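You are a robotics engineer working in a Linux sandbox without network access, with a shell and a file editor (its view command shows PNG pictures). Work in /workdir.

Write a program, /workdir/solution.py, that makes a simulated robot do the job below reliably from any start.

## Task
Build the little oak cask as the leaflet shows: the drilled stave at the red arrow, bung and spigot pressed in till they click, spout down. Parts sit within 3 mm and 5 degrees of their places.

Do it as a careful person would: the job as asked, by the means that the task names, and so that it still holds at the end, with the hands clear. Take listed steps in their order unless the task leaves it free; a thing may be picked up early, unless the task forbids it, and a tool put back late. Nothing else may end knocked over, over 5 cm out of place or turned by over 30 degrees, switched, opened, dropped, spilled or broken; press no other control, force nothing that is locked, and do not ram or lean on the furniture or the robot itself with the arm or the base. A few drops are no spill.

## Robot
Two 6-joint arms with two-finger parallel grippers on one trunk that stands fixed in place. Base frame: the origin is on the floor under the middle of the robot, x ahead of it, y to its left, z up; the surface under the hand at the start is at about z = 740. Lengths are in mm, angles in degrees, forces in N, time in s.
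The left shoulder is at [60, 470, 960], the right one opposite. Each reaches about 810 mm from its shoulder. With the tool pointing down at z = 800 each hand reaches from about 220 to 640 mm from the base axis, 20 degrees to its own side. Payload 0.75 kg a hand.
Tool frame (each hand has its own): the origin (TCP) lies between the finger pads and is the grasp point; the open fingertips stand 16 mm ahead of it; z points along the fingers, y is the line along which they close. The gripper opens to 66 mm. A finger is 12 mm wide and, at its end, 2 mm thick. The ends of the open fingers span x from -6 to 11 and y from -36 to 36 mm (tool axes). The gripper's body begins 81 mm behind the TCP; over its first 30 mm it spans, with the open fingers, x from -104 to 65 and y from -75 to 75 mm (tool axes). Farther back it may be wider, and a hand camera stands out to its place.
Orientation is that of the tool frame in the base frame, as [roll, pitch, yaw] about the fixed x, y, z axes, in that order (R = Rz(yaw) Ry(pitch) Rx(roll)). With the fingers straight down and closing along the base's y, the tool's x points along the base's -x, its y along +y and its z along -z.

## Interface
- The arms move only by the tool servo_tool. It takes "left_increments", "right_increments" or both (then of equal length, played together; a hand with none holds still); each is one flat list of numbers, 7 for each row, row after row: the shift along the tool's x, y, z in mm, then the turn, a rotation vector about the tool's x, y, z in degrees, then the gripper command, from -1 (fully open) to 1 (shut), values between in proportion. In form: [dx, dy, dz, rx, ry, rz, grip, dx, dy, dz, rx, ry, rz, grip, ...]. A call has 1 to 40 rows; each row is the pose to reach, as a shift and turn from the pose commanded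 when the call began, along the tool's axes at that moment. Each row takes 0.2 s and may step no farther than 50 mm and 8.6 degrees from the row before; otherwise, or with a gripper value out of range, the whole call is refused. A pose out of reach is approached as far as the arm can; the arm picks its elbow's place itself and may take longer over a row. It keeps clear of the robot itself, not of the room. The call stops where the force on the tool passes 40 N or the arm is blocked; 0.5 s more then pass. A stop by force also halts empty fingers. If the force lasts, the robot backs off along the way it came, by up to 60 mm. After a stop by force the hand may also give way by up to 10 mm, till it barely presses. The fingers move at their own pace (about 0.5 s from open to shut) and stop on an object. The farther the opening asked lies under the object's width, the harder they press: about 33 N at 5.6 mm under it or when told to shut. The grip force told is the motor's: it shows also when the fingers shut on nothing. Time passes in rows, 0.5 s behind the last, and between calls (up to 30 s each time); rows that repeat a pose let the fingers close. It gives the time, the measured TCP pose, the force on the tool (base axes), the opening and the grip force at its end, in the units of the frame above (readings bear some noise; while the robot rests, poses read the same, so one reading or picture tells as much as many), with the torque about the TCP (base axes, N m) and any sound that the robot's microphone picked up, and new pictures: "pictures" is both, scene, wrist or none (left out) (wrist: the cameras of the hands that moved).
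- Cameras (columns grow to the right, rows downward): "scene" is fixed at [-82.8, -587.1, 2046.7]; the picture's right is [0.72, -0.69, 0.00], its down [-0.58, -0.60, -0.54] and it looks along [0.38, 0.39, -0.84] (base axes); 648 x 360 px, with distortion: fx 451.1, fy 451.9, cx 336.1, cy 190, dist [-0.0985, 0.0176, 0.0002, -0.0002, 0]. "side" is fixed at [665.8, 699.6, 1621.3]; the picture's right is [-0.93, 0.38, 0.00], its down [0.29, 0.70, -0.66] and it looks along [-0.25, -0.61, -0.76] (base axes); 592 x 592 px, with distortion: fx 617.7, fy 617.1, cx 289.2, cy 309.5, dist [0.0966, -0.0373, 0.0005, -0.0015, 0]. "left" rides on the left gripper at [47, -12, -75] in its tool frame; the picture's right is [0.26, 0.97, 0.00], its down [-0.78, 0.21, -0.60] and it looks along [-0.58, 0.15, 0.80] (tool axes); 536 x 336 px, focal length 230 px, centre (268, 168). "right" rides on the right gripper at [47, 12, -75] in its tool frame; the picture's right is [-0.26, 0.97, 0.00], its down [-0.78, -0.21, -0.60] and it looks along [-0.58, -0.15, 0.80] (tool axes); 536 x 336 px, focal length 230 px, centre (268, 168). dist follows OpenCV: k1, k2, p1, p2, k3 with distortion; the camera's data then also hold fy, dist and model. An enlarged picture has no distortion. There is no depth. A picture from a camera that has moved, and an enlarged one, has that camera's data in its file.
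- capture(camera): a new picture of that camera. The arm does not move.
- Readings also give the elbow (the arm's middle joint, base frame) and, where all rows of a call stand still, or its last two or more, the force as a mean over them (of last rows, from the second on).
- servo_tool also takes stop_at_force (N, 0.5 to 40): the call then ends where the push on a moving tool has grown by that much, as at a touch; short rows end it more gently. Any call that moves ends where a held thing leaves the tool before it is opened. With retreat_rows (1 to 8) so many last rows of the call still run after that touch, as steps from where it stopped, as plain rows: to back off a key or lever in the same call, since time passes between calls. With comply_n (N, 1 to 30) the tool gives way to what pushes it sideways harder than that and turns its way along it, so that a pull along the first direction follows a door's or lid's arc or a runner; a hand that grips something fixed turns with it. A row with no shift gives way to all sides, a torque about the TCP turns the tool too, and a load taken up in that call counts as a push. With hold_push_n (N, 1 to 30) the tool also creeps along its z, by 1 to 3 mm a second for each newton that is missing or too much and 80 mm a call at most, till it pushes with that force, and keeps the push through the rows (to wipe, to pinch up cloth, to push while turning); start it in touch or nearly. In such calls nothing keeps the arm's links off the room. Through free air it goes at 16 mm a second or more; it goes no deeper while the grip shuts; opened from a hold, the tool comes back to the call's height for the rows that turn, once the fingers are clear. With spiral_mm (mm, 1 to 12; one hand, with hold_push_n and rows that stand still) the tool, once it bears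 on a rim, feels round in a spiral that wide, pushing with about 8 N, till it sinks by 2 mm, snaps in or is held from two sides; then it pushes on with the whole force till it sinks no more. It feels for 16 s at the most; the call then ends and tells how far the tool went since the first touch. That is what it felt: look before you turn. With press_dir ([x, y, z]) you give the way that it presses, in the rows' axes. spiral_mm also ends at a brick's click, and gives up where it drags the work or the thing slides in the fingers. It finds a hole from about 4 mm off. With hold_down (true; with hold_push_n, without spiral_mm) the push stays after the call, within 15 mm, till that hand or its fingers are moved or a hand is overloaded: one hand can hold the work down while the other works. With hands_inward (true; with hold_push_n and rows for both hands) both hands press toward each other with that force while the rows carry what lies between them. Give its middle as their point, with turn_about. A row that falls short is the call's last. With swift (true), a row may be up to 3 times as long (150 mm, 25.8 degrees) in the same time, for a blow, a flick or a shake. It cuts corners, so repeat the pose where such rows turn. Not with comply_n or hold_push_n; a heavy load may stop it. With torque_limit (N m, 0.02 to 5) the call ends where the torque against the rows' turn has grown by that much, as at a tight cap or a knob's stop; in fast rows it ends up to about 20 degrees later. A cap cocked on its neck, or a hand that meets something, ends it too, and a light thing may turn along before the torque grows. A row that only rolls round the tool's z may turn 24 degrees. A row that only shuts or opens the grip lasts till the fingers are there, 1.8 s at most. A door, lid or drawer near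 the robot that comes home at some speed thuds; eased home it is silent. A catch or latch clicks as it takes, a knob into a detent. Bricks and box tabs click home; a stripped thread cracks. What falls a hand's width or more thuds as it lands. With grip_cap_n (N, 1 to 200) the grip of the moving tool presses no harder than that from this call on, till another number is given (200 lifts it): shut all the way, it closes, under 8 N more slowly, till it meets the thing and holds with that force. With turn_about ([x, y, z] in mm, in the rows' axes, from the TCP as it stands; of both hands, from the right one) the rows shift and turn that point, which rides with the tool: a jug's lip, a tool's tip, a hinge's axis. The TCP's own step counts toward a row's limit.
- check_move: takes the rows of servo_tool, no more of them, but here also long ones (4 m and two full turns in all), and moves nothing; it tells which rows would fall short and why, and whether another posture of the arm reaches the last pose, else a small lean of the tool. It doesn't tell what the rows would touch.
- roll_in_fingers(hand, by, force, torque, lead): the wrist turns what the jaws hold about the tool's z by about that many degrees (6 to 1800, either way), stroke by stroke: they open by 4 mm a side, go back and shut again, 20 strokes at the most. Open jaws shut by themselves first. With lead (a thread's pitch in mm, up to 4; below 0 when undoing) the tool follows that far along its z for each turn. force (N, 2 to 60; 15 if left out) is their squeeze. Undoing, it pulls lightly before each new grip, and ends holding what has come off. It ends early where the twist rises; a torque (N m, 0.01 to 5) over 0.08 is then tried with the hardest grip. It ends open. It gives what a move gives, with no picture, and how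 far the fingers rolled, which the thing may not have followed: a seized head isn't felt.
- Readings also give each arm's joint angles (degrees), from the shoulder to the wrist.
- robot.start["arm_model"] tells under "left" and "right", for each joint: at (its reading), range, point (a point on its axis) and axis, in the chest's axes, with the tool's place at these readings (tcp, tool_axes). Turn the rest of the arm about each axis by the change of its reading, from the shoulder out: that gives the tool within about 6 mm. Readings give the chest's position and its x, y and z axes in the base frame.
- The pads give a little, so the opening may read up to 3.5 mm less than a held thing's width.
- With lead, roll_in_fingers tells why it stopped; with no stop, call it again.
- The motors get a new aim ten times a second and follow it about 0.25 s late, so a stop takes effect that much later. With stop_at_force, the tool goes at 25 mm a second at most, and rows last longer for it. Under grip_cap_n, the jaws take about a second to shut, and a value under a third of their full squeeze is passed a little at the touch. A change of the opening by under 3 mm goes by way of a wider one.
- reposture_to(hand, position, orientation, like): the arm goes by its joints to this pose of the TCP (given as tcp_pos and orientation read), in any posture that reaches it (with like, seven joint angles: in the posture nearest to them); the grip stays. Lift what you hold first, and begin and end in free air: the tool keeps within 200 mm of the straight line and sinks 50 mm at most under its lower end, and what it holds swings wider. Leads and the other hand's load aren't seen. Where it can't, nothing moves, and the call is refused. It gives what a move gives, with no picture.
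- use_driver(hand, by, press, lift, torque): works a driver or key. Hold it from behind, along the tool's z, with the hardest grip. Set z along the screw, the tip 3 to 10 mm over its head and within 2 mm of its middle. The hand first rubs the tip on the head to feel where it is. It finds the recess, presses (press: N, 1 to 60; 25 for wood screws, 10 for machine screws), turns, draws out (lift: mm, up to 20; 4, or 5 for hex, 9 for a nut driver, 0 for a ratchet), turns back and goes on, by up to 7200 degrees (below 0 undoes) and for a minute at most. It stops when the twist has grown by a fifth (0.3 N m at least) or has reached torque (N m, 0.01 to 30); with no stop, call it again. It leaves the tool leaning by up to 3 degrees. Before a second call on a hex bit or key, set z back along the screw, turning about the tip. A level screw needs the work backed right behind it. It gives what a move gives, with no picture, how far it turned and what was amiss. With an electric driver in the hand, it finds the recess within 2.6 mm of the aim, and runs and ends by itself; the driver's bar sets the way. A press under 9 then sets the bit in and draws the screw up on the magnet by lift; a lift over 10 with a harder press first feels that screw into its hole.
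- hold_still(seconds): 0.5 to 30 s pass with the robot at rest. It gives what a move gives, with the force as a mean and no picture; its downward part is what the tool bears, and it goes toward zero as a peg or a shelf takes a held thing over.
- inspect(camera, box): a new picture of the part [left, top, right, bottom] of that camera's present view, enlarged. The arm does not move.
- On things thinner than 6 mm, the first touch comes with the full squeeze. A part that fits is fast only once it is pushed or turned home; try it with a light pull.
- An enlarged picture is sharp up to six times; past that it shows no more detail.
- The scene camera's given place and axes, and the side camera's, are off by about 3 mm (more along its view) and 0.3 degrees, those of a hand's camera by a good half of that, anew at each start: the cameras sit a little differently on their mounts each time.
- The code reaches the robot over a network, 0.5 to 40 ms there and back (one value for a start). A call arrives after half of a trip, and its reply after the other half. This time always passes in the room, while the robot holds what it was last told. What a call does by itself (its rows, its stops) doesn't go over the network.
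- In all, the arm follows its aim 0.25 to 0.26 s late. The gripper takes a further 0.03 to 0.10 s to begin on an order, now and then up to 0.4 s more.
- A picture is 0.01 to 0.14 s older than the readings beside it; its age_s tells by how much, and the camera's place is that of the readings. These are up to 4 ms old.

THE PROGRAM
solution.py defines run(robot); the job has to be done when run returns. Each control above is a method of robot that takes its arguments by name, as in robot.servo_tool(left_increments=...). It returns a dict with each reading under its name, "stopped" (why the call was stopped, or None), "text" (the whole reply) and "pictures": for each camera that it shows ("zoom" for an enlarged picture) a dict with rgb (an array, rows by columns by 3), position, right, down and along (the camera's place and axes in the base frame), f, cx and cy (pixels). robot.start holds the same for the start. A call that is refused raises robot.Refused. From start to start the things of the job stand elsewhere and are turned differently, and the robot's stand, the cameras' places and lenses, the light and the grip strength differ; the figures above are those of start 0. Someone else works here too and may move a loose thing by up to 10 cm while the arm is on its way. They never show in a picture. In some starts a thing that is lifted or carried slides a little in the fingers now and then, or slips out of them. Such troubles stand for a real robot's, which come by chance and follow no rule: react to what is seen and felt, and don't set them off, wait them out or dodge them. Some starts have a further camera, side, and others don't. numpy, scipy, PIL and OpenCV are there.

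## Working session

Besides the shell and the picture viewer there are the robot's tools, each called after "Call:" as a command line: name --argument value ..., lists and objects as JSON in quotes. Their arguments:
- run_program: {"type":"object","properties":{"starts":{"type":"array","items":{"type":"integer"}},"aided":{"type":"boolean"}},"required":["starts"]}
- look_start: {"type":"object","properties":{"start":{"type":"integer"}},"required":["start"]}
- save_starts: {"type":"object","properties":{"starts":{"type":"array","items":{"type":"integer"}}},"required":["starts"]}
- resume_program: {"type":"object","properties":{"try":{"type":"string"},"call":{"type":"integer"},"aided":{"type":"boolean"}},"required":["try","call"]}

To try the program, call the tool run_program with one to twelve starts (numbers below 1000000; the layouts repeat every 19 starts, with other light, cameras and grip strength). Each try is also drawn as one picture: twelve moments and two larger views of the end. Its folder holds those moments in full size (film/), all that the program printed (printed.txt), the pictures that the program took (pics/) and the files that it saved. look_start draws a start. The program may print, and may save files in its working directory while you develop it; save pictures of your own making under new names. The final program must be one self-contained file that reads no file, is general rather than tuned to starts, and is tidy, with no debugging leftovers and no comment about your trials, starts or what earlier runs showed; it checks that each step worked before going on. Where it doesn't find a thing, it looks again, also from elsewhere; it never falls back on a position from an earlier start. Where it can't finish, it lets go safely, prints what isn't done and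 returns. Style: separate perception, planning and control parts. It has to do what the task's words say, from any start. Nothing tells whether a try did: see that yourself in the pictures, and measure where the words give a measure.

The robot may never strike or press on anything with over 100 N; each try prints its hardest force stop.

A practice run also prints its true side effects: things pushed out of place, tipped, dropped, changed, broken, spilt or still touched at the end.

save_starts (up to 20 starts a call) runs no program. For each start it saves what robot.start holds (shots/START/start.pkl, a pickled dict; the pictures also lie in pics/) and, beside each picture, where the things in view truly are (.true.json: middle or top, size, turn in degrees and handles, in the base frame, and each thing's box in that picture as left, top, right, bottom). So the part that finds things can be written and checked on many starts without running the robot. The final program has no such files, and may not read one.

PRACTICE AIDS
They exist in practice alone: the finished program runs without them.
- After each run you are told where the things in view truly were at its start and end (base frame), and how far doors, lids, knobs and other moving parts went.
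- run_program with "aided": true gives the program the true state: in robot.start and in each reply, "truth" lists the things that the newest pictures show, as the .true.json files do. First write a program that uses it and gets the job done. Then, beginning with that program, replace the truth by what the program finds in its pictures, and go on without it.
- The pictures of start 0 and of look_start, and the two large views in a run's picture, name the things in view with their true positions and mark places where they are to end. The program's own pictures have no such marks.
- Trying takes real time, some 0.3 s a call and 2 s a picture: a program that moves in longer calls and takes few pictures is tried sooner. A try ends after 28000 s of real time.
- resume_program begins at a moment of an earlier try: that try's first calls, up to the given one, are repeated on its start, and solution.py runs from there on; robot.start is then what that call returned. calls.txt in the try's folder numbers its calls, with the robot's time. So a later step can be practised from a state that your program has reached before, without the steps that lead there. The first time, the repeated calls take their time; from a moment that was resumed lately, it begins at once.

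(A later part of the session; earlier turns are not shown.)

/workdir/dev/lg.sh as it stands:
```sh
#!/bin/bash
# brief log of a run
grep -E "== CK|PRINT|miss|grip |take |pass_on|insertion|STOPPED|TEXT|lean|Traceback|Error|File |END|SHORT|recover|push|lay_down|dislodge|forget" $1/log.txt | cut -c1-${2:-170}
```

Call:
run_program --starts '[0,1,2,3,4,6]'

```text
start 0: the program ran to its end; ended at 2249 s after 910 calls; force stops 0; side effects: none; picture: runs/019_start0/film.png
truly, at the start (base frame, mm): tap stave middle [447.0, 170.0, 836.0], turned -90.0 degrees; oak stave middle [474.0, 140.0, 776.0], turned -72.0 degrees; oak stave middle [507.0, 350.0, 758.0], turned -176.0 degrees; oak stave middle [672.0, 308.0, 755.0], turned -89.0 degrees; oak stave middle [552.0, 224.0, 836.0], turned -90.0 degrees; oak stave middle [628.0, 254.0, 763.0], turned 154.0 degrees; oak stave middle [639.0, 70.0, 753.0], turned 31.0 degrees; oak stave middle [397.0, 364.0, 756.0], turned 121.0 degrees; oak stave middle [412.0, 404.0, 764.0], turned -169.0 degrees; oak stave middle [460.0, 228.0, 774.0], turned 80.0 degrees; iron hoop middle [566.0, -406.0, 760.0], turned 19.0 degrees; steel hoop middle [359.0, -115.0, 758.0], turned 96.0 degrees; brass hoop middle [355.0, -335.0, 758.0], turned -30.0 degrees; charred stick middle [358.0, 223.0, 813.0], turned -90.0 degrees; cask lid middle [600.0, -199.0, 766.0], turned -16.0 degrees; cork bung middle [321.0, 145.0, 764.0], turned -43.0 degrees
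truly, at the end (base frame, mm): tap stave middle [464.0, -20.0, 858.0], turned -92.0 degrees; oak stave middle [561.0, 12.0, 858.0], turned 127.0 degrees; oak stave middle [534.0, -71.0, 858.0], turned 19.0 degrees; oak stave middle [475.0, -51.0, 858.0], turned -53.0 degrees; oak stave middle [571.0, -19.0, 858.0], turned 91.0 degrees; oak stave middle [475.0, 11.0, 858.0], turned -127.0 degrees; oak stave middle [501.0, -71.0, 858.0], turned -18.0 degrees; oak stave middle [501.0, 31.0, 858.0], turned -162.0 degrees; oak stave middle [534.0, 31.0, 858.0], turned 163.0 degrees; oak stave middle [560.0, -51.0, 858.0], turned 54.0 degrees; iron hoop middle [518.0, -21.0, 818.0], turned -8.0 degrees; steel hoop middle [518.0, -20.0, 872.0], turned 95.0 degrees; brass hoop middle [518.0, -20.0, 922.0], turned 106.0 degrees; charred stick middle [518.0, -20.0, 835.0], turned 177.0 degrees; cask lid middle [517.0, -19.0, 948.0], turned -27.0 degrees; cork bung middle [321.0, 145.0, 764.0], turned -43.0 degrees
seated 14 cpu 958

start 1: the program ran to its end; ended at 907 s after 303 calls; force stops 0; side effects: none; picture: runs/019_start1/film.png
truly, at the start (base frame, mm): tap stave middle [497.0, 220.0, 836.0], turned -90.0 degrees; oak stave middle [547.0, 223.0, 771.0], turned 178.0 degrees; oak stave middle [577.0, 464.0, 768.0], turned 139.0 degrees; oak stave middle [733.0, 326.0, 762.0], turned -88.0 degrees; oak stave middle [602.0, 274.0, 836.0], turned -90.0 degrees; oak stave middle [663.0, 299.0, 760.0], turned -141.0 degrees; oak stave middle [675.0, 240.0, 766.0], turned 164.0 degrees; oak stave middle [471.0, 536.0, 749.0], turned -5.0 degrees; oak stave middle [611.0, 449.0, 756.0], turned -79.0 degrees; oak stave middle [549.0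, 243.0, 756.0], turned -168.0 degrees; iron hoop middle [601.0, -386.0, 759.0], turned 52.0 degrees; steel hoop middle [403.0, -165.0, 758.0], turned -122.0 degrees; brass hoop middle [426.0, -365.0, 758.0], turned 6.0 degrees; charred stick middle [408.0, 273.0, 813.0], turned -90.0 degrees; cask lid middle [592.0, -197.0, 766.0], turned -59.0 degrees; cork bung middle [445.0, 217.0, 764.0], turned -34.0 degrees
truly, at the end (base frame, mm): tap stave middle [497.0, 220.0, 836.0], turned -90.0 degrees; oak stave middle [546.0, 224.0, 771.0], turned 178.0 degrees; oak stave middle [577.0, 465.0, 768.0], turned 139.0 degrees; oak stave middle [733.0, 326.0, 762.0], turned -89.0 degrees; oak stave middle [602.0, 274.0, 836.0], turned -90.0 degrees; oak stave middle [663.0, 299.0, 760.0], turned -141.0 degrees; oak stave middle [675.0, 239.0, 765.0], turned 164.0 degrees; oak stave middle [471.0, 536.0, 749.0], turned -5.0 degrees; oak stave middle [611.0, 449.0, 756.0], turned -79.0 degrees; oak stave middle [548.0, 243.0, 756.0], turned -168.0 degrees; iron hoop middle [601.0, -386.0, 759.0], turned 52.0 degrees; steel hoop middle [403.0, -165.0, 758.0], turned -122.0 degrees; brass hoop middle [426.0, -365.0, 758.0], turned 6.0 degrees; charred stick middle [561.0, 37.0, 835.0], turned -135.0 degrees; cask lid middle [592.0, -197.0, 766.0], turned -59.0 degrees; cork bung middle [445.0, 217.0, 764.0], turned -34.0 degrees
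seated 0 cpu 334

start 2: the program ran to its end; ended at 2324 s after 905 calls; force stops 0; side effects: none; picture: runs/019_start2/film.png
truly, at the start (base frame, mm): tap stave middle [447.0, 220.0, 836.0], turned -90.0 degrees; oak stave middle [401.0, 135.0, 756.0], turned -176.0 degrees; oak stave middle [614.0, 399.0, 768.0], turned -82.0 degrees; oak stave middle [606.0, 324.0, 756.0], turned -174.0 degrees; oak stave middle [500.0, 279.0, 756.0], turned 11.0 degrees; oak stave middle [667.0, 259.0, 755.0], turned -45.0 degrees; oak stave middle [637.0, 111.0, 757.0], turned -151.0 degrees; oak stave middle [446.0, 529.0, 749.0], turned 6.0 degrees; oak stave middle [447.0, 328.0, 836.0], turned -90.0 degrees; oak stave middle [352.0, 379.0, 758.0], turned 32.0 degrees; iron hoop middle [640.0, -321.0, 758.0], turned -70.0 degrees; steel hoop middle [401.0, -150.0, 758.0], turned -90.0 degrees; brass hoop middle [369.0, -300.0, 758.0], turned -13.0 degrees; charred stick middle [358.0, 273.0, 813.0], turned -90.0 degrees; cask lid middle [551.0, -145.0, 766.0], turned -90.0 degrees; cork bung middle [298.0, 231.0, 754.0], turned 41.0 degrees
truly, at the end (base frame, mm): tap stave middle [464.0, 31.0, 858.0], turned -91.0 degrees; oak stave middle [501.0, 80.0, 858.0], turned -162.0 degrees; oak stave middle [561.0, 61.0, 858.0], turned 127.0 degrees; oak stave middle [533.0, -18.0, 858.0], turned 19.0 degrees; oak stave middle [474.0, -1.0, 858.0], turned -54.0 degrees; oak stave middle [475.0, 61.0, 858.0], turned -127.0 degrees; oak stave middle [534.0, 81.0, 858.0], turned 163.0 degrees; oak stave middle [500.0, -21.0, 858.0], turned -17.0 degrees; oak stave middle [571.0, 30.0, 858.0], turned 91.0 degrees; oak stave middle [562.0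, -1.0, 858.0], turned 54.0 degrees; iron hoop middle [518.0, 29.0, 818.0], turned 13.0 degrees; steel hoop middle [518.0, 29.0, 872.0], turned -76.0 degrees; brass hoop middle [518.0, 29.0, 922.0], turned -22.0 degrees; charred stick middle [518.0, 30.0, 835.0], turned 124.0 degrees; cask lid middle [551.0, -145.0, 766.0], turned -90.0 degrees; cork bung middle [298.0, 231.0, 754.0], turned 41.0 degrees
seated 13 cpu 960

start 3: the program ran to its end; ended at 2409 s after 912 calls; force stops 0; side effects: none; picture: runs/019_start3/film.png
truly, at the start (base frame, mm): tap stave middle [447.0, 120.0, 836.0], turned -90.0 degrees; oak stave middle [445.0, 21.0, 766.0], turned -88.0 degrees; oak stave middle [600.0, 325.0, 756.0], turned 38.0 degrees; oak stave middle [552.0, 228.0, 836.0], turned -90.0 degrees; oak stave middle [490.0, 257.0, 756.0], turned -172.0 degrees; oak stave middle [500.0, 198.0, 773.0], turned -169.0 degrees; oak stave middle [645.0, 87.0, 789.0], turned 103.0 degrees; oak stave middle [405.0, 393.0, 746.0], turned 117.0 degrees; oak stave middle [403.0, 349.0, 754.0], turned 118.0 degrees; oak stave middle [447.0, 174.0, 836.0], turned -90.0 degrees; iron hoop middle [548.0, -435.0, 760.0], turned 79.0 degrees; steel hoop middle [359.0, -235.0, 758.0], turned 86.0 degrees; brass hoop middle [340.0, -442.0, 756.0], turned -22.0 degrees; charred stick middle [358.0, 173.0, 813.0], turned -90.0 degrees; cask lid middle [554.0, -257.0, 766.0], turned -176.0 degrees; cork bung middle [358.0, 117.0, 771.0], turned -90.0 degrees
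truly, at the end (base frame, mm): tap stave middle [465.0, -70.0, 858.0], turned -90.0 degrees; oak stave middle [534.0, -121.0, 858.0], turned 18.0 degrees; oak stave middle [501.0, -19.0, 858.0], turned -161.0 degrees; oak stave middle [561.0, -39.0, 858.0], turned 125.0 degrees; oak stave middle [501.0, -120.0, 858.0], turned -18.0 degrees; oak stave middle [534.0, -20.0, 858.0], turned 162.0 degrees; oak stave middle [561.0, -102.0, 858.0], turned 54.0 degrees; oak stave middle [475.0, -101.0, 858.0], turned -54.0 degrees; oak stave middle [475.0, -39.0, 858.0], turned -126.0 degrees; oak stave middle [571.0, -70.0, 858.0], turned 89.0 degrees; iron hoop middle [519.0, -70.0, 818.0], turned -130.0 degrees; steel hoop middle [518.0, -71.0, 872.0], turned -124.0 degrees; brass hoop middle [339.0, -443.0, 756.0], turned -22.0 degrees; charred stick middle [518.0, -70.0, 835.0], turned -145.0 degrees; cask lid middle [554.0, -257.0, 766.0], turned -176.0 degrees; cork bung middle [358.0, 117.0, 771.0], turned -90.0 degrees
seated 12 cpu 984

start 4: the program ran to its end; ended at 2300 s after 887 calls; force stops 0; side effects: cask stave is still touched; picture: runs/019_start4/film.png
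truly, at the start (base frame, mm): tap stave middle [447.0, 220.0, 836.0], turned -90.0 degrees; oak stave middle [570.0, 230.0, 776.0], turned -71.0 degrees; oak stave middle [634.0, 492.0, 746.0], turned 89.0 degrees; oak stave middle [642.0, 479.0, 759.0], turned -179.0 degrees; oak stave middle [601.0, 372.0, 758.0], turned 15.0 degrees; oak stave middle [656.0, 313.0, 749.0], turned 5.0 degrees; oak stave middle [649.0, 161.0, 780.0], turned -85.0 degrees; oak stave middle [331.0, 470.0, 748.0], turned 81.0 degrees; oak stave middle [580.0, 336.0, 773.0], turned 80.0 degrees; oak stave middle [487.0, 362.0, 767.0], turned -178.0 degrees; iron hoop middle [610.0, -334.0, 758.0], turned 124.0 degrees; steel hoop middle [401.0, -150.0, 758.0], turned -90.0 degrees; brass hoop middle [338.0, -348.0, 756.0], turned -123.0 degrees; charred stick middle [358.0, 273.0, 813.0], turned -90.0 degrees; cask lid middle [582.0, -143.0, 766.0], turned -3.0 degrees; cork bung middle [381.0, 166.0, 762.0], turned -28.0 degrees
truly, at the end (base frame, mm): tap stave middle [464.0, 30.0, 858.0], turned -90.0 degrees; oak stave middle [561.0, 63.0, 858.0], turned 126.0 degrees; oak stave middle [501.0, -20.0, 858.0], turned -18.0 degrees; oak stave middle [500.0, 82.0, 858.0], turned -162.0 degrees; oak stave middle [561.0, 0.0, 858.0], turned 54.0 degrees; oak stave middle [474.0, 62.0, 858.0], turned -125.0 degrees; oak stave middle [571.0, 31.0, 858.0], turned 91.0 degrees; oak stave middle [534.0, -19.0, 858.0], turned 18.0 degrees; oak stave middle [130.0, 37.0, 146.0], turned 175.0 degrees; oak stave middle [534.0, 82.0, 858.0], turned 162.0 degrees; iron hoop middle [610.0, -335.0, 758.0], turned 124.0 degrees; steel hoop middle [401.0, -150.0, 758.0], turned -90.0 degrees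; brass hoop middle [338.0, -349.0, 756.0], turned -123.0 degrees; charred stick middle [517.0, 31.0, 835.0], turned -63.0 degrees; cask lid middle [582.0, -143.0, 766.0], turned -3.0 degrees; cork bung middle [381.0, 166.0, 763.0], turned -29.0 degrees
seated 10 cpu 880

start 6: the program ran to its end; ended at 2022 s after 919 calls; force stops 0; side effects: cask stave is still touched; picture: runs/019_start6/film.png
truly, at the start (base frame, mm): tap stave middle [447.0, 270.0, 836.0], turned -90.0 degrees; oak stave middle [461.0, 225.0, 776.0], turned -83.0 degrees; oak stave middle [730.0, 508.0, 746.0], turned 100.0 degrees; oak stave middle [711.0, 449.0, 749.0], turned -76.0 degrees; oak stave middle [646.0, 318.0, 752.0], turned 148.0 degrees; oak stave middle [587.0, 270.0, 778.0], turned 64.0 degrees; oak stave middle [552.0, 216.0, 836.0], turned -90.0 degrees; oak stave middle [544.0, 484.0, 758.0], turned -63.0 degrees; oak stave middle [592.0, 335.0, 771.0], turned 80.0 degrees; oak stave middle [447.0, 324.0, 836.0], turned -90.0 degrees; iron hoop middle [562.0, -315.0, 760.0], turned -105.0 degrees; steel hoop middle [349.0, -61.0, 758.0], turned -179.0 degrees; brass hoop middle [355.0, -236.0, 758.0], turned -84.0 degrees; charred stick middle [358.0, 323.0, 813.0], turned -90.0 degrees; cask lid middle [495.0, -84.0, 766.0], turned -1.0 degrees; cork bung middle [399.0, 299.0, 764.0], turned 61.0 degrees
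truly, at the end (base frame, mm): tap stave middle [464.0, 81.0, 858.0], turned -90.0 degrees; oak stave middle [535.0, 133.0, 858.0], turned 162.0 degrees; oak stave middle [475.0, 113.0, 858.0], turned -126.0 degrees; oak stave middle [502.0, 31.0, 858.0], turned -17.0 degrees; oak stave middle [648.0, 319.0, 773.0], turned 149.0 degrees; oak stave middle [562.0, 50.0, 858.0], turned 55.0 degrees; oak stave middle [561.0, 113.0, 858.0], turned 126.0 degrees; oak stave middle [501.0, 133.0, 858.0], turned -162.0 degrees; oak stave middle [535.0, 31.0, 858.0], turned 19.0 degrees; oak stave middle [571.0, 82.0, 858.0], turned 90.0 degrees; iron hoop middle [562.0, -314.0, 760.0], turned -105.0 degrees; steel hoop middle [349.0, -60.0, 758.0], turned -179.0 degrees; brass hoop middle [355.0, -235.0, 758.0], turned -84.0 degrees; charred stick middle [518.0, 81.0, 835.0], turned -3.0 degrees; cask lid middle [495.0, -83.0, 766.0], turned -1.0 degrees; cork bung middle [399.0, 300.0, 764.0], turned 61.0 degrees
seated 10 cpu 667
```

```bash
cd /workdir; for s in 0 1 2 3 4 6; do echo "=== $s"; grep -E "PRINT|STOPPED|TEXT|Traceback|Error|END|SHORT|recover|lay_down|dislodge|forget" runs/019_start$s/log.txt | cut -c1-200; done
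```

```text
=== 0
   3    3.4     3  TEXT left joints allow a turn about the tool's z of: [170.0, -170.0]
   6    8.1     4  TEXT right joints allow a turn about the tool's z of: [170.0, -170.0]
   9   15.7     7  TEXT left joints allow a turn about the tool's z of: [290.0, -60.0]
  14   31.7    10  TEXT right joints allow a turn about the tool's z of: [80.0, -260.0]
  62  196.7    74  PRINT Setback: the stick isn't to be seen.
 773 1871.0   772  PRINT Setback: no hand can press on the iron hoop.
 910 2248.8   958  END 242 MB 4989 s
=== 1
   3    3.4     3  TEXT left joints allow a turn about the tool's z of: [170.0, -170.0]
   6    8.1     4  TEXT right joints allow a turn about the tool's z of: [170.0, -170.0]
   9   16.4     8  TEXT left joints allow a turn about the tool's z of: [270.0, -70.0]
  14   34.2    11  TEXT right joints allow a turn about the tool's z of: [280.0, -60.0]
  25   67.8    16   TEXT the right forearm leant on something, up to 18 N
  25   67.8    16   SHORT right [ 3.41 -0.86 -0.13 -0.31 -0.06  0.15] clock: 67.8 ; left_tcp_pos: [305.4, 404.2, 1143.0] ; left_orientation: [-179.7, 20.9, 165.3] ; left_force: [1.2, 0.4, 0.3] ; left_
  27   75.7    17   TEXT the right forearm leant on something, up to 16 N
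  79  248.6    95  PRINT Setback: the stick has slid in the fingers.
 123  313.7   124  PRINT Setback: the stick isn't where it was.
 123  313.7   124  recover stick@[ 0.  0. 46.]
 123  313.7   124   forget stick@[ 0.  0. 46.]
 152  404.0   149  PRINT Setback: no stick is to be seen.
 168  453.9   167  PRINT Setback: no stick is to be seen.
 183  504.9   194  PRINT Setback: no stick is to be seen.
 192  549.4   198   STOPPED servo_tool stopped in row 20 (right hand): the arm was blocked (forearm on something outside); the commanded pose is now the measured one
 192  549.4   198   TEXT stops so far: 1
 192  549.4   198   TEXT stopped in row 20 (right hand): the arm was blocked (forearm on something outside); the commanded pose is now the measured one
 192  549.4   198   SHORT right [15.24 -0.7  -0.66 -5.4  -0.16 -2.83] clock: 549.4 ; left_tcp_pos: [307.1, 403.4, 1139.9] ; left_orientation: [179.5, 20.2, 164.9] ; left_force: [1.2, 1.2, 0.3] ; left_
 192  549.4   198  PRINT Setback: the right arm was stopped on its way.
 193  555.4   198   TEXT stops so far: 1
 210  588.8   209  PRINT Setback: no stick is to be seen.
 225  631.8   227  PRINT Setback: no stick is to be seen.
 240  676.0   255  PRINT Setback: no stick is to be seen.
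 255  734.6   279  PRINT Setback: no stick is to be seen.
 271  795.3   290  PRINT Setback: no stick is to be seen.
 286  840.7   308  PRINT Setback: no stick is to be seen.
 303  906.2   334  PRINT Setback: no stick is to be seen.
 303  906.2   334  END 247 MB 1581 s
=== 2
   3    3.4     3  TEXT left joints allow a turn about the tool's z of: [170.0, -170.0]
   6    8.2     4  TEXT right joints allow a turn about the tool's z of: [170.0, -170.0]
   9   16.1     8  TEXT left joints allow a turn about the tool's z of: [280.0, -70.0]
  14   32.9    11  TEXT right joints allow a turn about the tool's z of: [60.0, -290.0]
 304  724.6   281   STOPPED servo_tool stopped in row 4 (right hand): the held thing left the tool; the commanded pose is now the measured one
 304  724.6   281   TEXT stopped in row 4 (right hand): the held thing left the tool; the commanded pose is now the measured one
 304  724.6   281  PRINT Setback: the stave has slipped out.
 304  724.6   281  recover stave@[-120.  110.  -29.]
 304  724.6   281   forget stave@[-120.  110.  -29.]
 402  973.8   359   STOPPED servo_tool stopped in row 5 (left hand): the held thing left the tool; the commanded pose is now the measured one
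 402  973.8   359   TEXT stopped in row 5 (left hand): the held thing left the tool; the commanded pose is now the measured one
 402  973.8   359  PRINT Setback: the stave has slipped out.
 402  973.8   359  recover stave@[-15. 249. -17.]
 402  973.8   359   forget stave@[-15. 249. -17.]
 428 1041.2   382   STOPPED servo_tool stopped in row 5 (left hand): the held thing left the tool; the commanded pose is now the measured one
 428 1041.2   382   TEXT stopped in row 5 (left hand): the held thing left the tool; the commanded pose is now the measured one
 428 1041.2   382  PRINT Setback: the stave has slipped out.
 428 1041.2   382  recover stave@[-15. 249. -20.]
 428 1041.2   382   forget stave@[-15. 249. -20.]
 650 1583.5   642  dislodge stave@[-32. 244. -33.]
 688 1706.4   663   STOPPED servo_tool stopped in row 2 (left hand): the held thing left the tool; the commanded pose is now the measured one
 754 1899.8   753  PRINT Setback: the iron hoop has shifted.
 811 2032.2   838  PRINT Setback: no hand can press on the iron hoop.
 905 2324.5   960  END 233 MB 4859 s
=== 3
   3    4.0     3  TEXT left joints allow a turn about the tool's z of: [170.0, -170.0]
   6    8.3     4  TEXT right joints allow a turn about the tool's z of: [170.0, -170.0]
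   9   16.2     8  TEXT left joints allow a turn about the tool's z of: [290.0, -50.0]
  14   31.3    10  TEXT right joints allow a turn about the tool's z of: [130.0, -210.0]
 138  344.4   153  dislodge stave@[-71. 245.  48.]
 141  352.7   159  PRINT Setback: the stave can be neither gripped nor dragged.
 495 1248.2   475   STOPPED servo_tool stopped in row 7 (left hand): the held thing left the tool; the commanded pose is now the measured one
 495 1248.2   475   TEXT stopped in row 7 (left hand): the held thing left the tool; the commanded pose is now the measured one
 495 1248.2   475  PRINT Setback: the stave has slipped out.
 495 1248.2   475  recover stave@[-29. 330. -11.]
 495 1248.2   475   forget stave@[-29. 330. -11.]
 514 1308.0   501  dislodge stave@[-33. 328. -34.]
 541 1374.7   518   STOPPED servo_tool stopped in row 6 (left hand): the held thing left the tool; the commanded pose is now the measured one
 541 1374.7   518   TEXT stopped in row 6 (left hand): the held thing left the tool; the commanded pose is now the measured one
 541 1374.7   518  PRINT Setback: the stave has slipped out.
 541 1374.7   518  recover stave@[-15. 301. -12.]
 541 1374.7   518   forget stave@[-15. 301. -12.]
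 591 1502.6   560  PRINT Setback: the stave has slid in the fingers.
 621 1574.0   595   STOPPED servo_tool stopped in row 5 (left hand): the held thing left the tool; the commanded pose is now the measured one
 621 1574.0   595  PRINT Setback: the stave has slipped out.
 621 1574.0   595  recover stave@[-113.  419.  -19.]
 621 1574.0   595   forget stave@[-113.  419.  -19.]
 912 2409.0   984  END 233 MB 4912 s
=== 4
   3    3.5     3  TEXT left joints allow a turn about the tool's z of: [170.0, -170.0]
   6    8.1     4  TEXT right joints allow a turn about the tool's z of: [170.0, -170.0]
   9   16.3     8  TEXT left joints allow a turn about the tool's z of: [280.0, -70.0]
  14   34.4    11  TEXT right joints allow a turn about the tool's z of: [280.0, -70.0]
 273  701.8   264   STOPPED servo_tool stopped in row 17 (left hand): the held thing left the tool; the commanded pose is now the measured one
 273  701.8   264   TEXT heard: thud, thud, thud
 273  701.8   264   TEXT stopped in row 17 (left hand): the held thing left the tool; the commanded pose is now the measured one
 273  701.8   264   SHORT right [-2.62 -8.86 -0.87 10.25 -3.94 -1.82] clock: 701.8 ; left_tcp_pos: [371.8, 82.4, 938.4] ; left_orientation: [-174.0, 17.4, 82.7] ; left_force: [1.6, -1.6, 0.4] ; left_w
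 273  701.8   264  PRINT Setback: the right arm was stopped on its way.
 274  712.5   266   SHORT right [-3.73 -1.41  1.    3.44 -0.64 -2.98] clock: 712.5 ; left_tcp_pos: [371.7, 82.5, 938.3] ; left_orientation: [-174.0, 17.4, 82.7] ; left_force: [-0.8, -0.2, 0.1] ; left_
 277  716.2   266  PRINT Setback: the stave has slipped out.
 277  716.2   266  recover stave@[-143.   38.  138.]
 277  716.2   266   forget stave@[-143.   38.  138.]
 298  780.0   299  PRINT Setback: the stave isn't to be seen.
 307  799.4   311  PRINT Setback: the stave isn't where it was.
 307  799.4   311  recover stave@[-38. 333. -17.]
 307  799.4   311   forget stave@[-38. 333. -17.]
 593 1488.3   569   STOPPED servo_tool stopped in row 6 (left hand): the held thing left the tool; the commanded pose is now the measured one
 593 1488.3   569   TEXT stopped in row 6 (left hand): the held thing left the tool; the commanded pose is now the measured one
 593 1488.3   569  PRINT Setback: the stave has slipped out.
 593 1488.3   569  recover stave@[117. 461. -26.]
 593 1488.3   569   forget stave@[117. 461. -26.]
 644 1620.8   617  PRINT Setback: the stave isn't where it was.
 644 1620.8   617  recover stave@[-17. -54.  83.]
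 765 1860.3   706  PRINT Setback: no stave is to be seen.
 781 1920.0   729  PRINT Setback: no stave is to be seen.
 797 1981.6   751  PRINT Setback: no stave is to be seen.
 812 2036.9   774  PRINT Setback: no stave is to be seen.
 827 2093.6   794  PRINT Setback: no stave is to be seen.
 842 2151.2   816  PRINT Setback: no stave is to be seen.
 857 2199.9   836  PRINT Setback: no stave is to be seen.
 872 2247.5   859  PRINT Setback: no stave is to be seen.
 887 2299.4   880  PRINT Setback: no stave is to be seen.
 887 2299.4   880  END 256 MB 4869 s
=== 6
   3    3.3     3  TEXT left joints allow a turn about the tool's z of: [170.0, -170.0]
   6    8.1     4  TEXT right joints allow a turn about the tool's z of: [170.0, -170.0]
   9   16.2     8  TEXT left joints allow a turn about the tool's z of: [270.0, -80.0]
  14   34.0    11  TEXT right joints allow a turn about the tool's z of: [310.0, -30.0]
 460  942.4   332  PRINT Setback: the stave doesn't go in.
 737 1590.7   540  PRINT Setback: the stave isn't where it was.
 737 1590.7   540  recover stave@[189. 371. -24.]
 738 1590.7   541   lay_down stave@[190. 371. -24.] .
 742 1603.4   541   forget stave@[ 29. 492. -33.]
 871 1909.1   632  PRINT Setback: the stave isn't where it was.
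 871 1909.1   632  recover stave@[-141.  -13.  133.]
 919 2021.6   667  END 346 MB 4834 s
```

View /workdir/runs/019_start0/film.png

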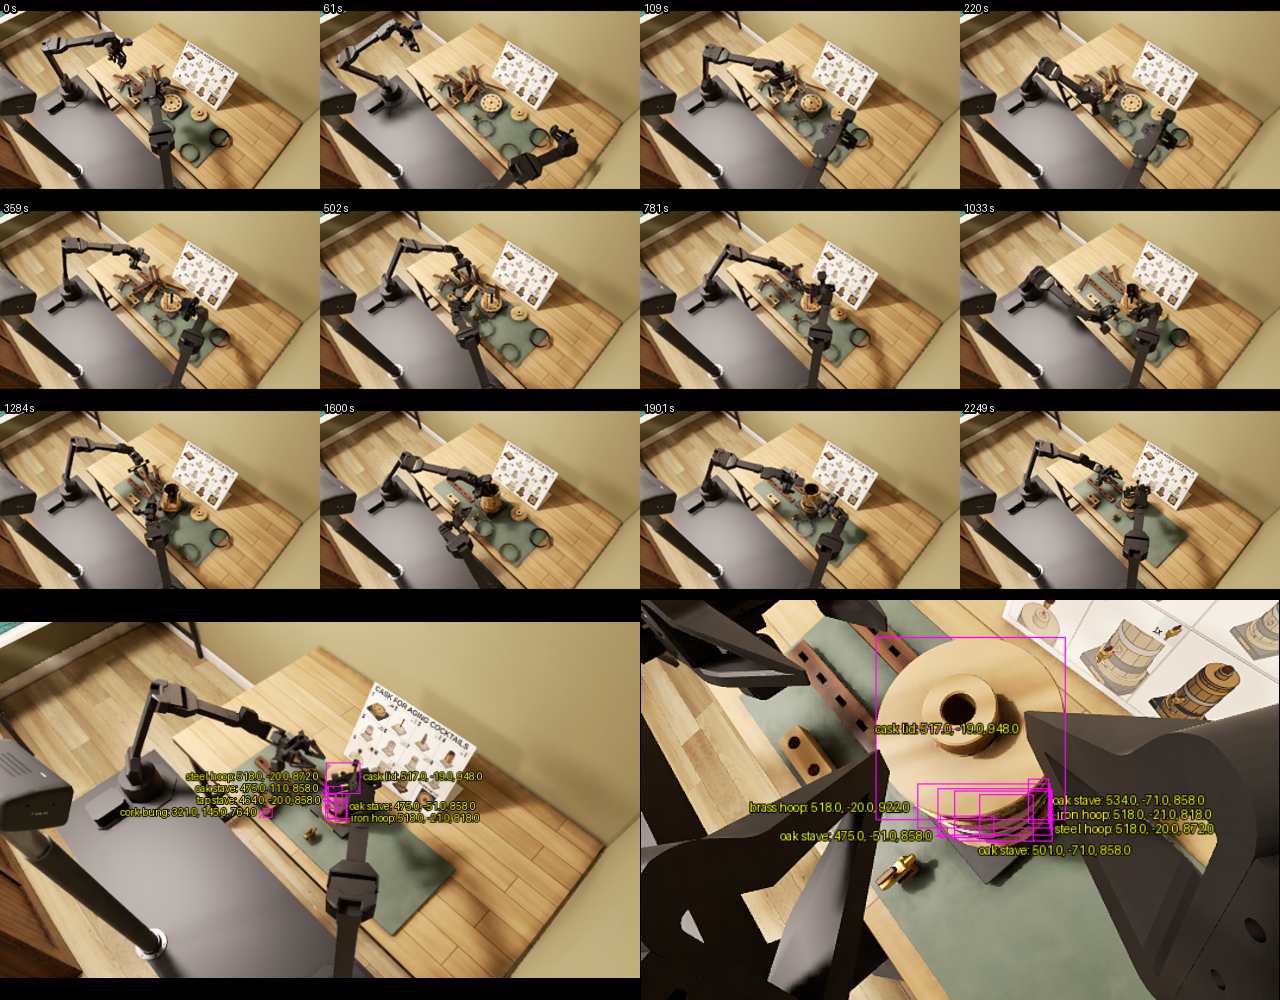

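```bash
cd /workdir && dev/lg.sh runs/019_start0 150 | awk '$1>=725' | grep -v "^.*pre " | cut -c1-150
```

```text
 727 1736.3   653  miss [118.43   1.4    0.22] tip [ -0.66  -1.23 118.43] rot [-0.2  -0.09] sd 0.2
 732 1743.3   656   miss [135.46   0.73   0.31] tip [  0.12  -0.72 135.46] rot [-0.15  0.28] sd 0.19
 736 1748.0   659  miss [119.79   1.42   0.19] tip [  0.89  -1.11 119.79] rot [-0.19  0.05] sd 0.19
 741 1754.8   662   miss [132.77   0.92   0.16] tip [ -0.09  -0.91 132.77] rot [-0.16  0.01] sd 0.19
 744 1759.3   664  miss [121.98   0.79   0.09] tip [ -0.27   0.74 121.98] rot [0.08 0.04] sd 0.39
 745 1763.1   664  grip right 15.0 -> 15.6 F [0.5, 0.6, 2.7]
 746 1765.7   664  == CK iron hoop S(0) seated 11
 750 1765.7   684   miss fit iron hoop 4 views 80/0.69/181 [1.67 1.33 0.38] NOT HOME
 754 1795.3   711   miss fit iron hoop 6 views 126/0.66/309 [1.79 1.26 0.3 ] NOT HOME
 754 1795.3   721  push iron hoop@[-0. -1. 29.] . . .
 757 1831.4   723   grip right 0.0 -> 0.2 F [-0.8, -0.2, 1.3]
 761 1838.1   723   lean right [ 0.  0. -5.] F [-2.4, -3.1, 12.3] off [ 0.74 -1.46 -1.4 ] ok
 762 1839.0   723   lean right [ 0.  0. -5.] F [-1.9, -3.6, 14.2] off [ 0.98 -1.46  0.25] ok
 765 1844.2   724  == CK iron hoop S(0) seated 11
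 769 1844.2   739   miss fit iron hoop 3 views 59/0.65/147 [2.   1.23 0.9 ] NOT HOME
 773 1871.0   761   miss fit iron hoop 5 views 98/0.66/239 [2.11 1.42 0.79] NOT HOME
 773 1871.0   772  PRINT Setback: no hand can press on the iron hoop.
 773 1871.0   772  == CK iron hoop S(0) seated 11
 777 1871.0   793   miss fit iron hoop 4 views 73/0.58/220 [1.71 1.25 2.38] NOT HOME
 781 1928.7   821   miss fit iron hoop 6 views 102/0.58/314 [1.96 0.76 1.95] NOT HOME
 781 1928.7   821  == CK steel hoop S(0) seated 12
 784 1965.2   831  take steel hoop@[-159.  -95.  -32.] G(right,w2,o20,c0.0,f0,p[-58.  13.  15.],y[ 0.97 -0.26  0.  ],z[ 0.18  0.68 -0.71])
 792 1989.3   832   grip right 0.0 -> 2.7 F [-4.1, -2.2, 2.2]
 794 1991.1   833  == CK steel hoop S(0) seated 12
 794 1991.1   833  insertion steel hoop@[-161.  -97.   -5.] S(0) P(c2.6,s71.0,o16) G(right,w4,o66,c0.0,f-1,p[-58.  13.  14.],y[ 0.97 -0.23 -0.  ],z[ 0
 805 2011.8   842   miss [81.96  1.72  0.22] tip [-1.49 -0.86 81.96] rot [ 0.09 -0.2 ] sd 0.29
 809 2016.0   845  miss [71.11  0.47  0.22] tip [-0.3   0.36 71.11] rot [-0.2   0.08] sd 0.32
 810 2020.0   845  grip right 16.2 -> 16.1 F [-1.5, -1.4, 1.4]
 811 2022.5   845  == CK steel hoop S(0) seated 12
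 815 2022.5   859   miss fit steel hoop 4 views 24/0.52/91 [2.15 0.56 0.51] NOT HOME
 820 2050.7   875   miss fit steel hoop 6 views 73/0.58/219 [1.   0.91 0.32] home
 820 2050.7   875  == CK brass hoop S(0) seated 13
 823 2073.9   881  take brass hoop@[-164. -316.  -32.] G(right,w2,o20,c0.0,f11,p[-56. -12.  15.],y[-0.97 -0.26  0.  ],z[ 0.18 -0.68 -0.71])
 831 2092.6   883   grip right 0.0 -> 1.9 F [0.3, 1.8, 2.6]
 833 2094.5   884  == CK brass hoop S(0) seated 13
 833 2094.5   884  insertion brass hoop@[-164. -314.   -1.] S(0) P(c2.5,s20.700000000000003,o15) G(right,w3,o66,c0.0,f-1,p[-55. -13.  15.],y[-0.97 -0.
 844 2121.8   893   miss [26.41  0.8   0.61] tip [ 0.3  -0.75 26.41] rot [0.51 0.59] sd 0.3
 847 2125.4   896  miss [18.41  0.66  0.15] tip [ 0.54 -0.39 18.41] rot [-0.03  0.19] sd 0.34
 848 2129.4   896  grip right 15.4 -> 15.3 F [3.1, 1.4, 1.8]
 849 2131.8   896  == CK brass hoop S(0) seated 13
 853 2131.8   902   miss fit brass hoop 3 views 45/0.48/199 [0.63 1.76 0.2 ] home
 857 2144.8   911   miss fit brass hoop 5 views 87/0.52/325 [1.09 1.37 0.58] home
 857 2144.8   911  == CK lid S(0) seated 14
 860 2160.5   920  take lid@[  82. -179.  -25.] G(right,w40,o58,c0.0,f31,p[-1. -1. 19.],y[ 0.87 -0.5   0.  ],z[ 0.35  0.61 -0.71])
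 866 2171.8   922   grip right 0.0 -> 39.0 F [-8.0, -2.2, 2.9]
 868 2173.8   923  == CK lid S(0) seated 14
 868 2173.8   923  insertion lid@[  79. -179.   -5.] S(0) P(c0.1,s0,o52) G(right,w40,o66,c0.0,f-1,p[-0. -2. 19.],y[ 0.85 -0.53 -0.  ],z[ 0.37  0.6  -0
 880 2199.8   934   miss [13.34  1.11  0.6 ] tip [ 0.83  0.74 13.34] rot [0.6  0.01] sd 0.34
 886 2209.0   938   miss [9.12 0.53 1.14] tip [0.44 0.29 9.12] rot [-0.92  0.66] sd 0.31
 890 2214.4   942  miss [0.43 1.61 0.24] tip [0.18 1.6  0.43] rot [ 0.04 -0.24] sd 0.31
 895 2222.2   946   miss [10.07  0.96  0.12] tip [ 0.55  0.78 10.07] rot [ 0.03 -0.12] sd 0.33
 899 2228.0   950  miss [3.12 2.31 0.45] tip [-0.34  2.29  3.12] rot [ 0.19 -0.41] sd 0.31
 904 2235.8   955   miss [10.18  1.04  0.21] tip [ 0.93  0.48 10.18] rot [0.21 0.  ] sd 0.32
 908 2241.4   958  miss [3.75 1.22 0.15] tip [-0.57  1.08  3.75] rot [0.12 0.09] sd 0.31
 909 2246.2   958  grip right 52.5 -> 53.2 F [1.8, 1.3, 1.8]
 910 2248.8   958  == CK lid S(0) seated 14
 910 2248.8   958  END 242 MB 4989 s
```

```bash
cd /workdir && cut -c1-170 runs/019_start1/log.txt | awk '$1>=58 && $1<=124' | grep -v " pre "
```

```text
  58  196.6    80   add bung@[-123.  187.  -25.]
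  58  196.6    80  v29 side f4873 | kit 208/0.65/208 d0.6,0.0
  58  196.6    80  == CK stick S(0) seated 0
  58  196.6    83  check_on stick@[-160.  243.   23.]
  60  210.4    84   v30 left f230 | kit 302/0.77/302 d2.0,0.1 | stick 18/0.72/18 d1.2,1.9
  61  210.4    86  take stick@[-163.  242.   24.] G(left,w17,o35,c0.0,f18,p[-2.  0. 42.],y[0. 1. 0.],z[ 0.71  0.   -0.71])
  61  210.4    86   v31 left f430 | kit 149/0.80/149 d0.3,0.0 | stick 22/0.59/22 d1.8,1.8
  63  219.7    87   v32 left f230 | kit 253/0.71/253 d3.1,0.2 | stick 24/0.52/24 d1.2,0.5
  65  222.6    88   v33 left f230 | kit 179/0.71/179 d0.6,0.2 | stick 24/0.52/24 d0.6,0.4
  67  226.7    88   grip left 0.0 -> 16.3 F [-3.4, 1.9, 2.4]
  68  228.7    88   find_in_hand stick@[-163.  242.   52.]
  69  228.7    89  v34 left f230 | kit 194/0.69/194 d0.5,0.2 | stick 11/0.63/2 d3.5,5.4
  69  228.7    89  == CK stick S(0) seated 0
  69  228.7    89  insertion stick@[-165.  243.   54.] S(0) P(c0.2,s0,o30) G(left,w18,o66,c0.0,f-1,p[-2. -1. 39.],y[ 0.02  1.   -0.01],z[ 0.64 -0.02 -0.77])
  72  240.0    91  v35 right f230 | kit 99/0.68/99 d1.3,0.2 | stick 26/0.54/5 d2.6,2.9
  73  240.0    91  v36 right f519 | kit 149/0.64/149 d0.5,0.0 | stick 30/0.57/30 d0.2,6.6
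  75  243.8    93  v37 right f230 | kit 156/0.67/156 d0.4,0.2 | stick NO 13/0.43/13 | stick NO 17/0.47/17
  76  243.8    94  v38 right f487 | kit 170/0.65/170 d0.3,0.1 | stick NO 12/0.42/12
  78  248.6    95  v39 right f230 | kit 210/0.66/210 d1.1,0.2 | stick 15/0.50/15 d1.2,0.8
  79  248.6    95  PRINT Setback: the stick has slid in the fingers.
  79  248.6    95  v40 right f533 | kit 163/0.65/163 d0.4,0.1 | stick 17/0.47/17 d0.4,0.2
  79  248.6    95  == CK stick S(0) seated 0
  79  248.6    95  insertion stick@[ 2.  2. 75.] S(0) P(c0.2,s0,o30) G(left,w18,o66,c0.0,f-1,p[-3. -1. 39.],y[-0.08  1.    0.  ],z[ 0.67  0.05 -0.74])
  82  255.7    97  v41 right f230 | kit 131/0.66/131 d2.7,0.3 | stick NO 14/0.40/0 | stick NO 15/0.41/0
  83  255.7    99  v42 right f465 | kit 166/0.67/166 d0.8,0.0 | stick NO 13/0.41/2
  85  262.2   100  v43 right f230 | kit 252/0.70/252 d0.9,0.1 | stick 22/0.51/22 d0.8,0.2
  86  262.2   100  v44 right f512 | kit 108/0.66/108 d0.9,0.1 | stick 20/0.51/20 d1.3,1.4
  88  269.4   101  v45 right f230 | kit 171/0.65/171 d1.0,0.1 | stick 22/0.53/22 d0.4,1.5
  89  269.4   102  hover .
  89  269.4   102   v46 right f684 | kit 172/0.64/172 d0.6,0.1 | stick 20/0.57/20 d0.5,4.1
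  91  273.4   104   v47 right f618 | kit 150/0.59/150 d0.3,0.0 | stick 19/0.46/19 d2.1,3.8
  92  273.4   104   v48 side f4877 | kit 201/0.61/201 d0.4,0.0 | stick NO 2/0.37/2
  93  273.4   104   v49 scene f2153 | kit 192/0.64/192 d0.1,0.0 | stick NO 1/0.37/1
  94  273.4   105   v50 left f302 | kit 71/0.65/71 d3.8,0.3 | stick NO 3/0.37/3
  94  273.4   105   miss [19.19  1.48  0.35] tip [-1.07 -1.01 19.19] rot [-0.21 -0.3 ] sd 0.61
  96  279.3   105  lean left [ 0. -0. -3.] F [4.6, -3.6, 3.7] off [-1.07  1.1  -4.79] ok
  97  279.3   106  v51 right f660 | kit 144/0.60/144 d0.6,0.1 | stick 16/0.48/3 d4.0,2.0
  98  279.3   107  v52 side f4873 | kit 201/0.61/201 d0.3,0.0 | stick NO -2/0.18/-2
  99  279.3   108  v53 left f308 | kit 66/0.65/66 d4.5,0.7 | stick NO 1/0.35/1
  99  279.3   108  miss [6.18 0.28 1.43] tip [-0.28 -0.01  6.18] rot [ 0.82 -1.26] sd 0.71
  99  279.3   108  drive_home
 100  284.2   108   lean left [ 0. -0. -5.] F [-4.2, 3.8, 13.1] off [-0.03 -0.1   3.09] ok
 101  284.2   109   v54 right f666 | kit 144/0.60/144 d0.3,0.0 | stick NO 18/0.49/1
 102  284.2   110   v55 left f298 | kit 63/0.64/63 d2.3,0.2 | stick NO -1/0.23/-1
 102  284.2   110   miss UNSEEN [4.1  0.94 0.52] tip [ 0.73 -0.59  4.1 ] rot [ 0.05 -0.54] sd 0.88
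 103  284.2   110   v56 right f652 | kit 140/0.59/140 d0.1,0.0 | stick 20/0.50/2 d2.3,2.2
 104  284.2   111   v57 left f305 | kit 63/0.63/63 d0.2,0.0 | stick NO -0/0.28/-0
 104  284.2   111   miss [3.   1.16 1.48] tip [ 0.97 -0.63  3.  ] rot [1.38 0.73] sd 1.31
 105  289.6   111   lean left [ 0. -0. -9.] F [4.3, -3.9, 19.3] off [ 1.43 -1.03  2.  ] ok
 106  289.6   112   v58 right f660 | kit 144/0.61/144 d0.2,0.0 | stick NO 21/0.51/-1
 107  289.6   113   v59 left f303 | kit 70/0.63/70 d1.3,0.3 | stick NO -0/0.23/-0
 107  289.6   113   miss UNSEEN [2.73 2.51 0.77] tip [ 2.   -1.52  2.73] rot [-0.61 -0.53] sd 1.41
 108  289.6   113   v60 right f655 | kit 141/0.61/141 d0.0,0.0 | stick NO 21/0.49/1
 109  289.6   114   v61 left f303 | kit 73/0.63/73 d0.1,0.0 | stick NO 1/0.36/1
 109  289.6   114   miss UNSEEN [2.74 2.46 0.77] tip [ 1.94 -1.5   2.74] rot [-0.61 -0.53] sd 2.33
 110  294.0   114   lean left [  0.  -0. -13.] F [8.4, -7.1, 18.1] off [-3.83  2.88 -8.73] ok
 111  294.0   115   v62 right f702 | kit 128/0.61/128 d0.3,0.0 | stick 10/0.40/10 d3.3,2.6
 112  294.0   116   v63 left f290 | kit 65/0.65/65 d2.2,0.3 | stick NO -0/0.00/-0
 112  294.0   116   miss [-8.3   1.14  1.97] tip [ 0.13  1.13 -8.3 ] rot [ 1.43 -1.49] sd 1.86
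 114  298.4   116  grip left 29.6 -> 29.0 F [1.5, -2.2, 1.5]
 115  301.0   116  == CK stick S(0) seated 0
 115  301.0   116  examine S(0)
 116  301.0   116   v64 left f422 | kit 53/0.68/53 d1.8,0.2
 117  301.0   117   v65 right f672 | kit 172/0.61/172 d0.4,0.0
 118  301.0   117   v66 scene f2140 | kit 92/0.83/92 d0.1,0.0
 119  301.0   118   v67 side f4882 | kit 136/0.75/136 d0.1,0.0
 119  301.0   120   miss fit stick 4 views 2/0.26/218 [4.96 2.   2.97] NOT HOME
 121  309.6   121   v68 left f548 | kit 92/0.70/92 d2.0,0.3
 123  313.7   122   v69 right f613 | kit 248/0.65/248 d1.2,0.1
 123  313.7   124   miss fit stick 6 views -31/0.18/425 [0.8  2.54 3.01] home
 123  313.7   124  PRINT Setback: the stick isn't where it was.
 123  313.7   124  recover stick@[ 0.  0. 46.]
 123  313.7   124   forget stick@[ 0.  0. 46.]
 123  313.7   124   take_stock . . 5
```

```bash
cd /workdir && wc -l src/*.py dev/*.py && cat dev/mk.sh && ls runs | tail -20
```

```text
   290 src/a_geom.py
    75 src/b_arm.py
   129 src/c_kit.py
   216 src/d_vision.py
   210 src/e_world.py
   257 src/f_find.py
   173 src/g1_plan.py
   510 src/g2_grips.py
   239 src/h_control.py
   305 src/i_eyes.py
   250 src/j_skills.py
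   231 src/k_job.py
    59 dev/base.py
     7 dev/ck.py
    31 dev/draw.py
    20 dev/fake.py
    22 dev/gt.py
    43 dev/kin.py
    35 dev/kin0.py
    65 dev/kitparams.py
    14 dev/lib.py
   121 dev/meas.py
    65 dev/mock.py
    12 dev/mont.py
    19 dev/ortho.py
   147 dev/rec.py
    41 dev/shapefit.py
     2 dev/sub.py
  3588 total
#!/bin/bash
cd /workdir; echo "${1:-{\}}" > dev/cfg.json; cat src/*.py dev/rec.py > solution.py; python -c "import ast;ast.parse(open('solution.py').read())"; cat dev/cfg.json
012_start1
012_start4
013_start0
014_start0
015_start0
016_start0
017_start0
017_start1
017_start2
017_start3
018_start0
018_start1
018_start3
018_start9
019_start0
019_start1
019_start2
019_start3
019_start4
019_start6
```

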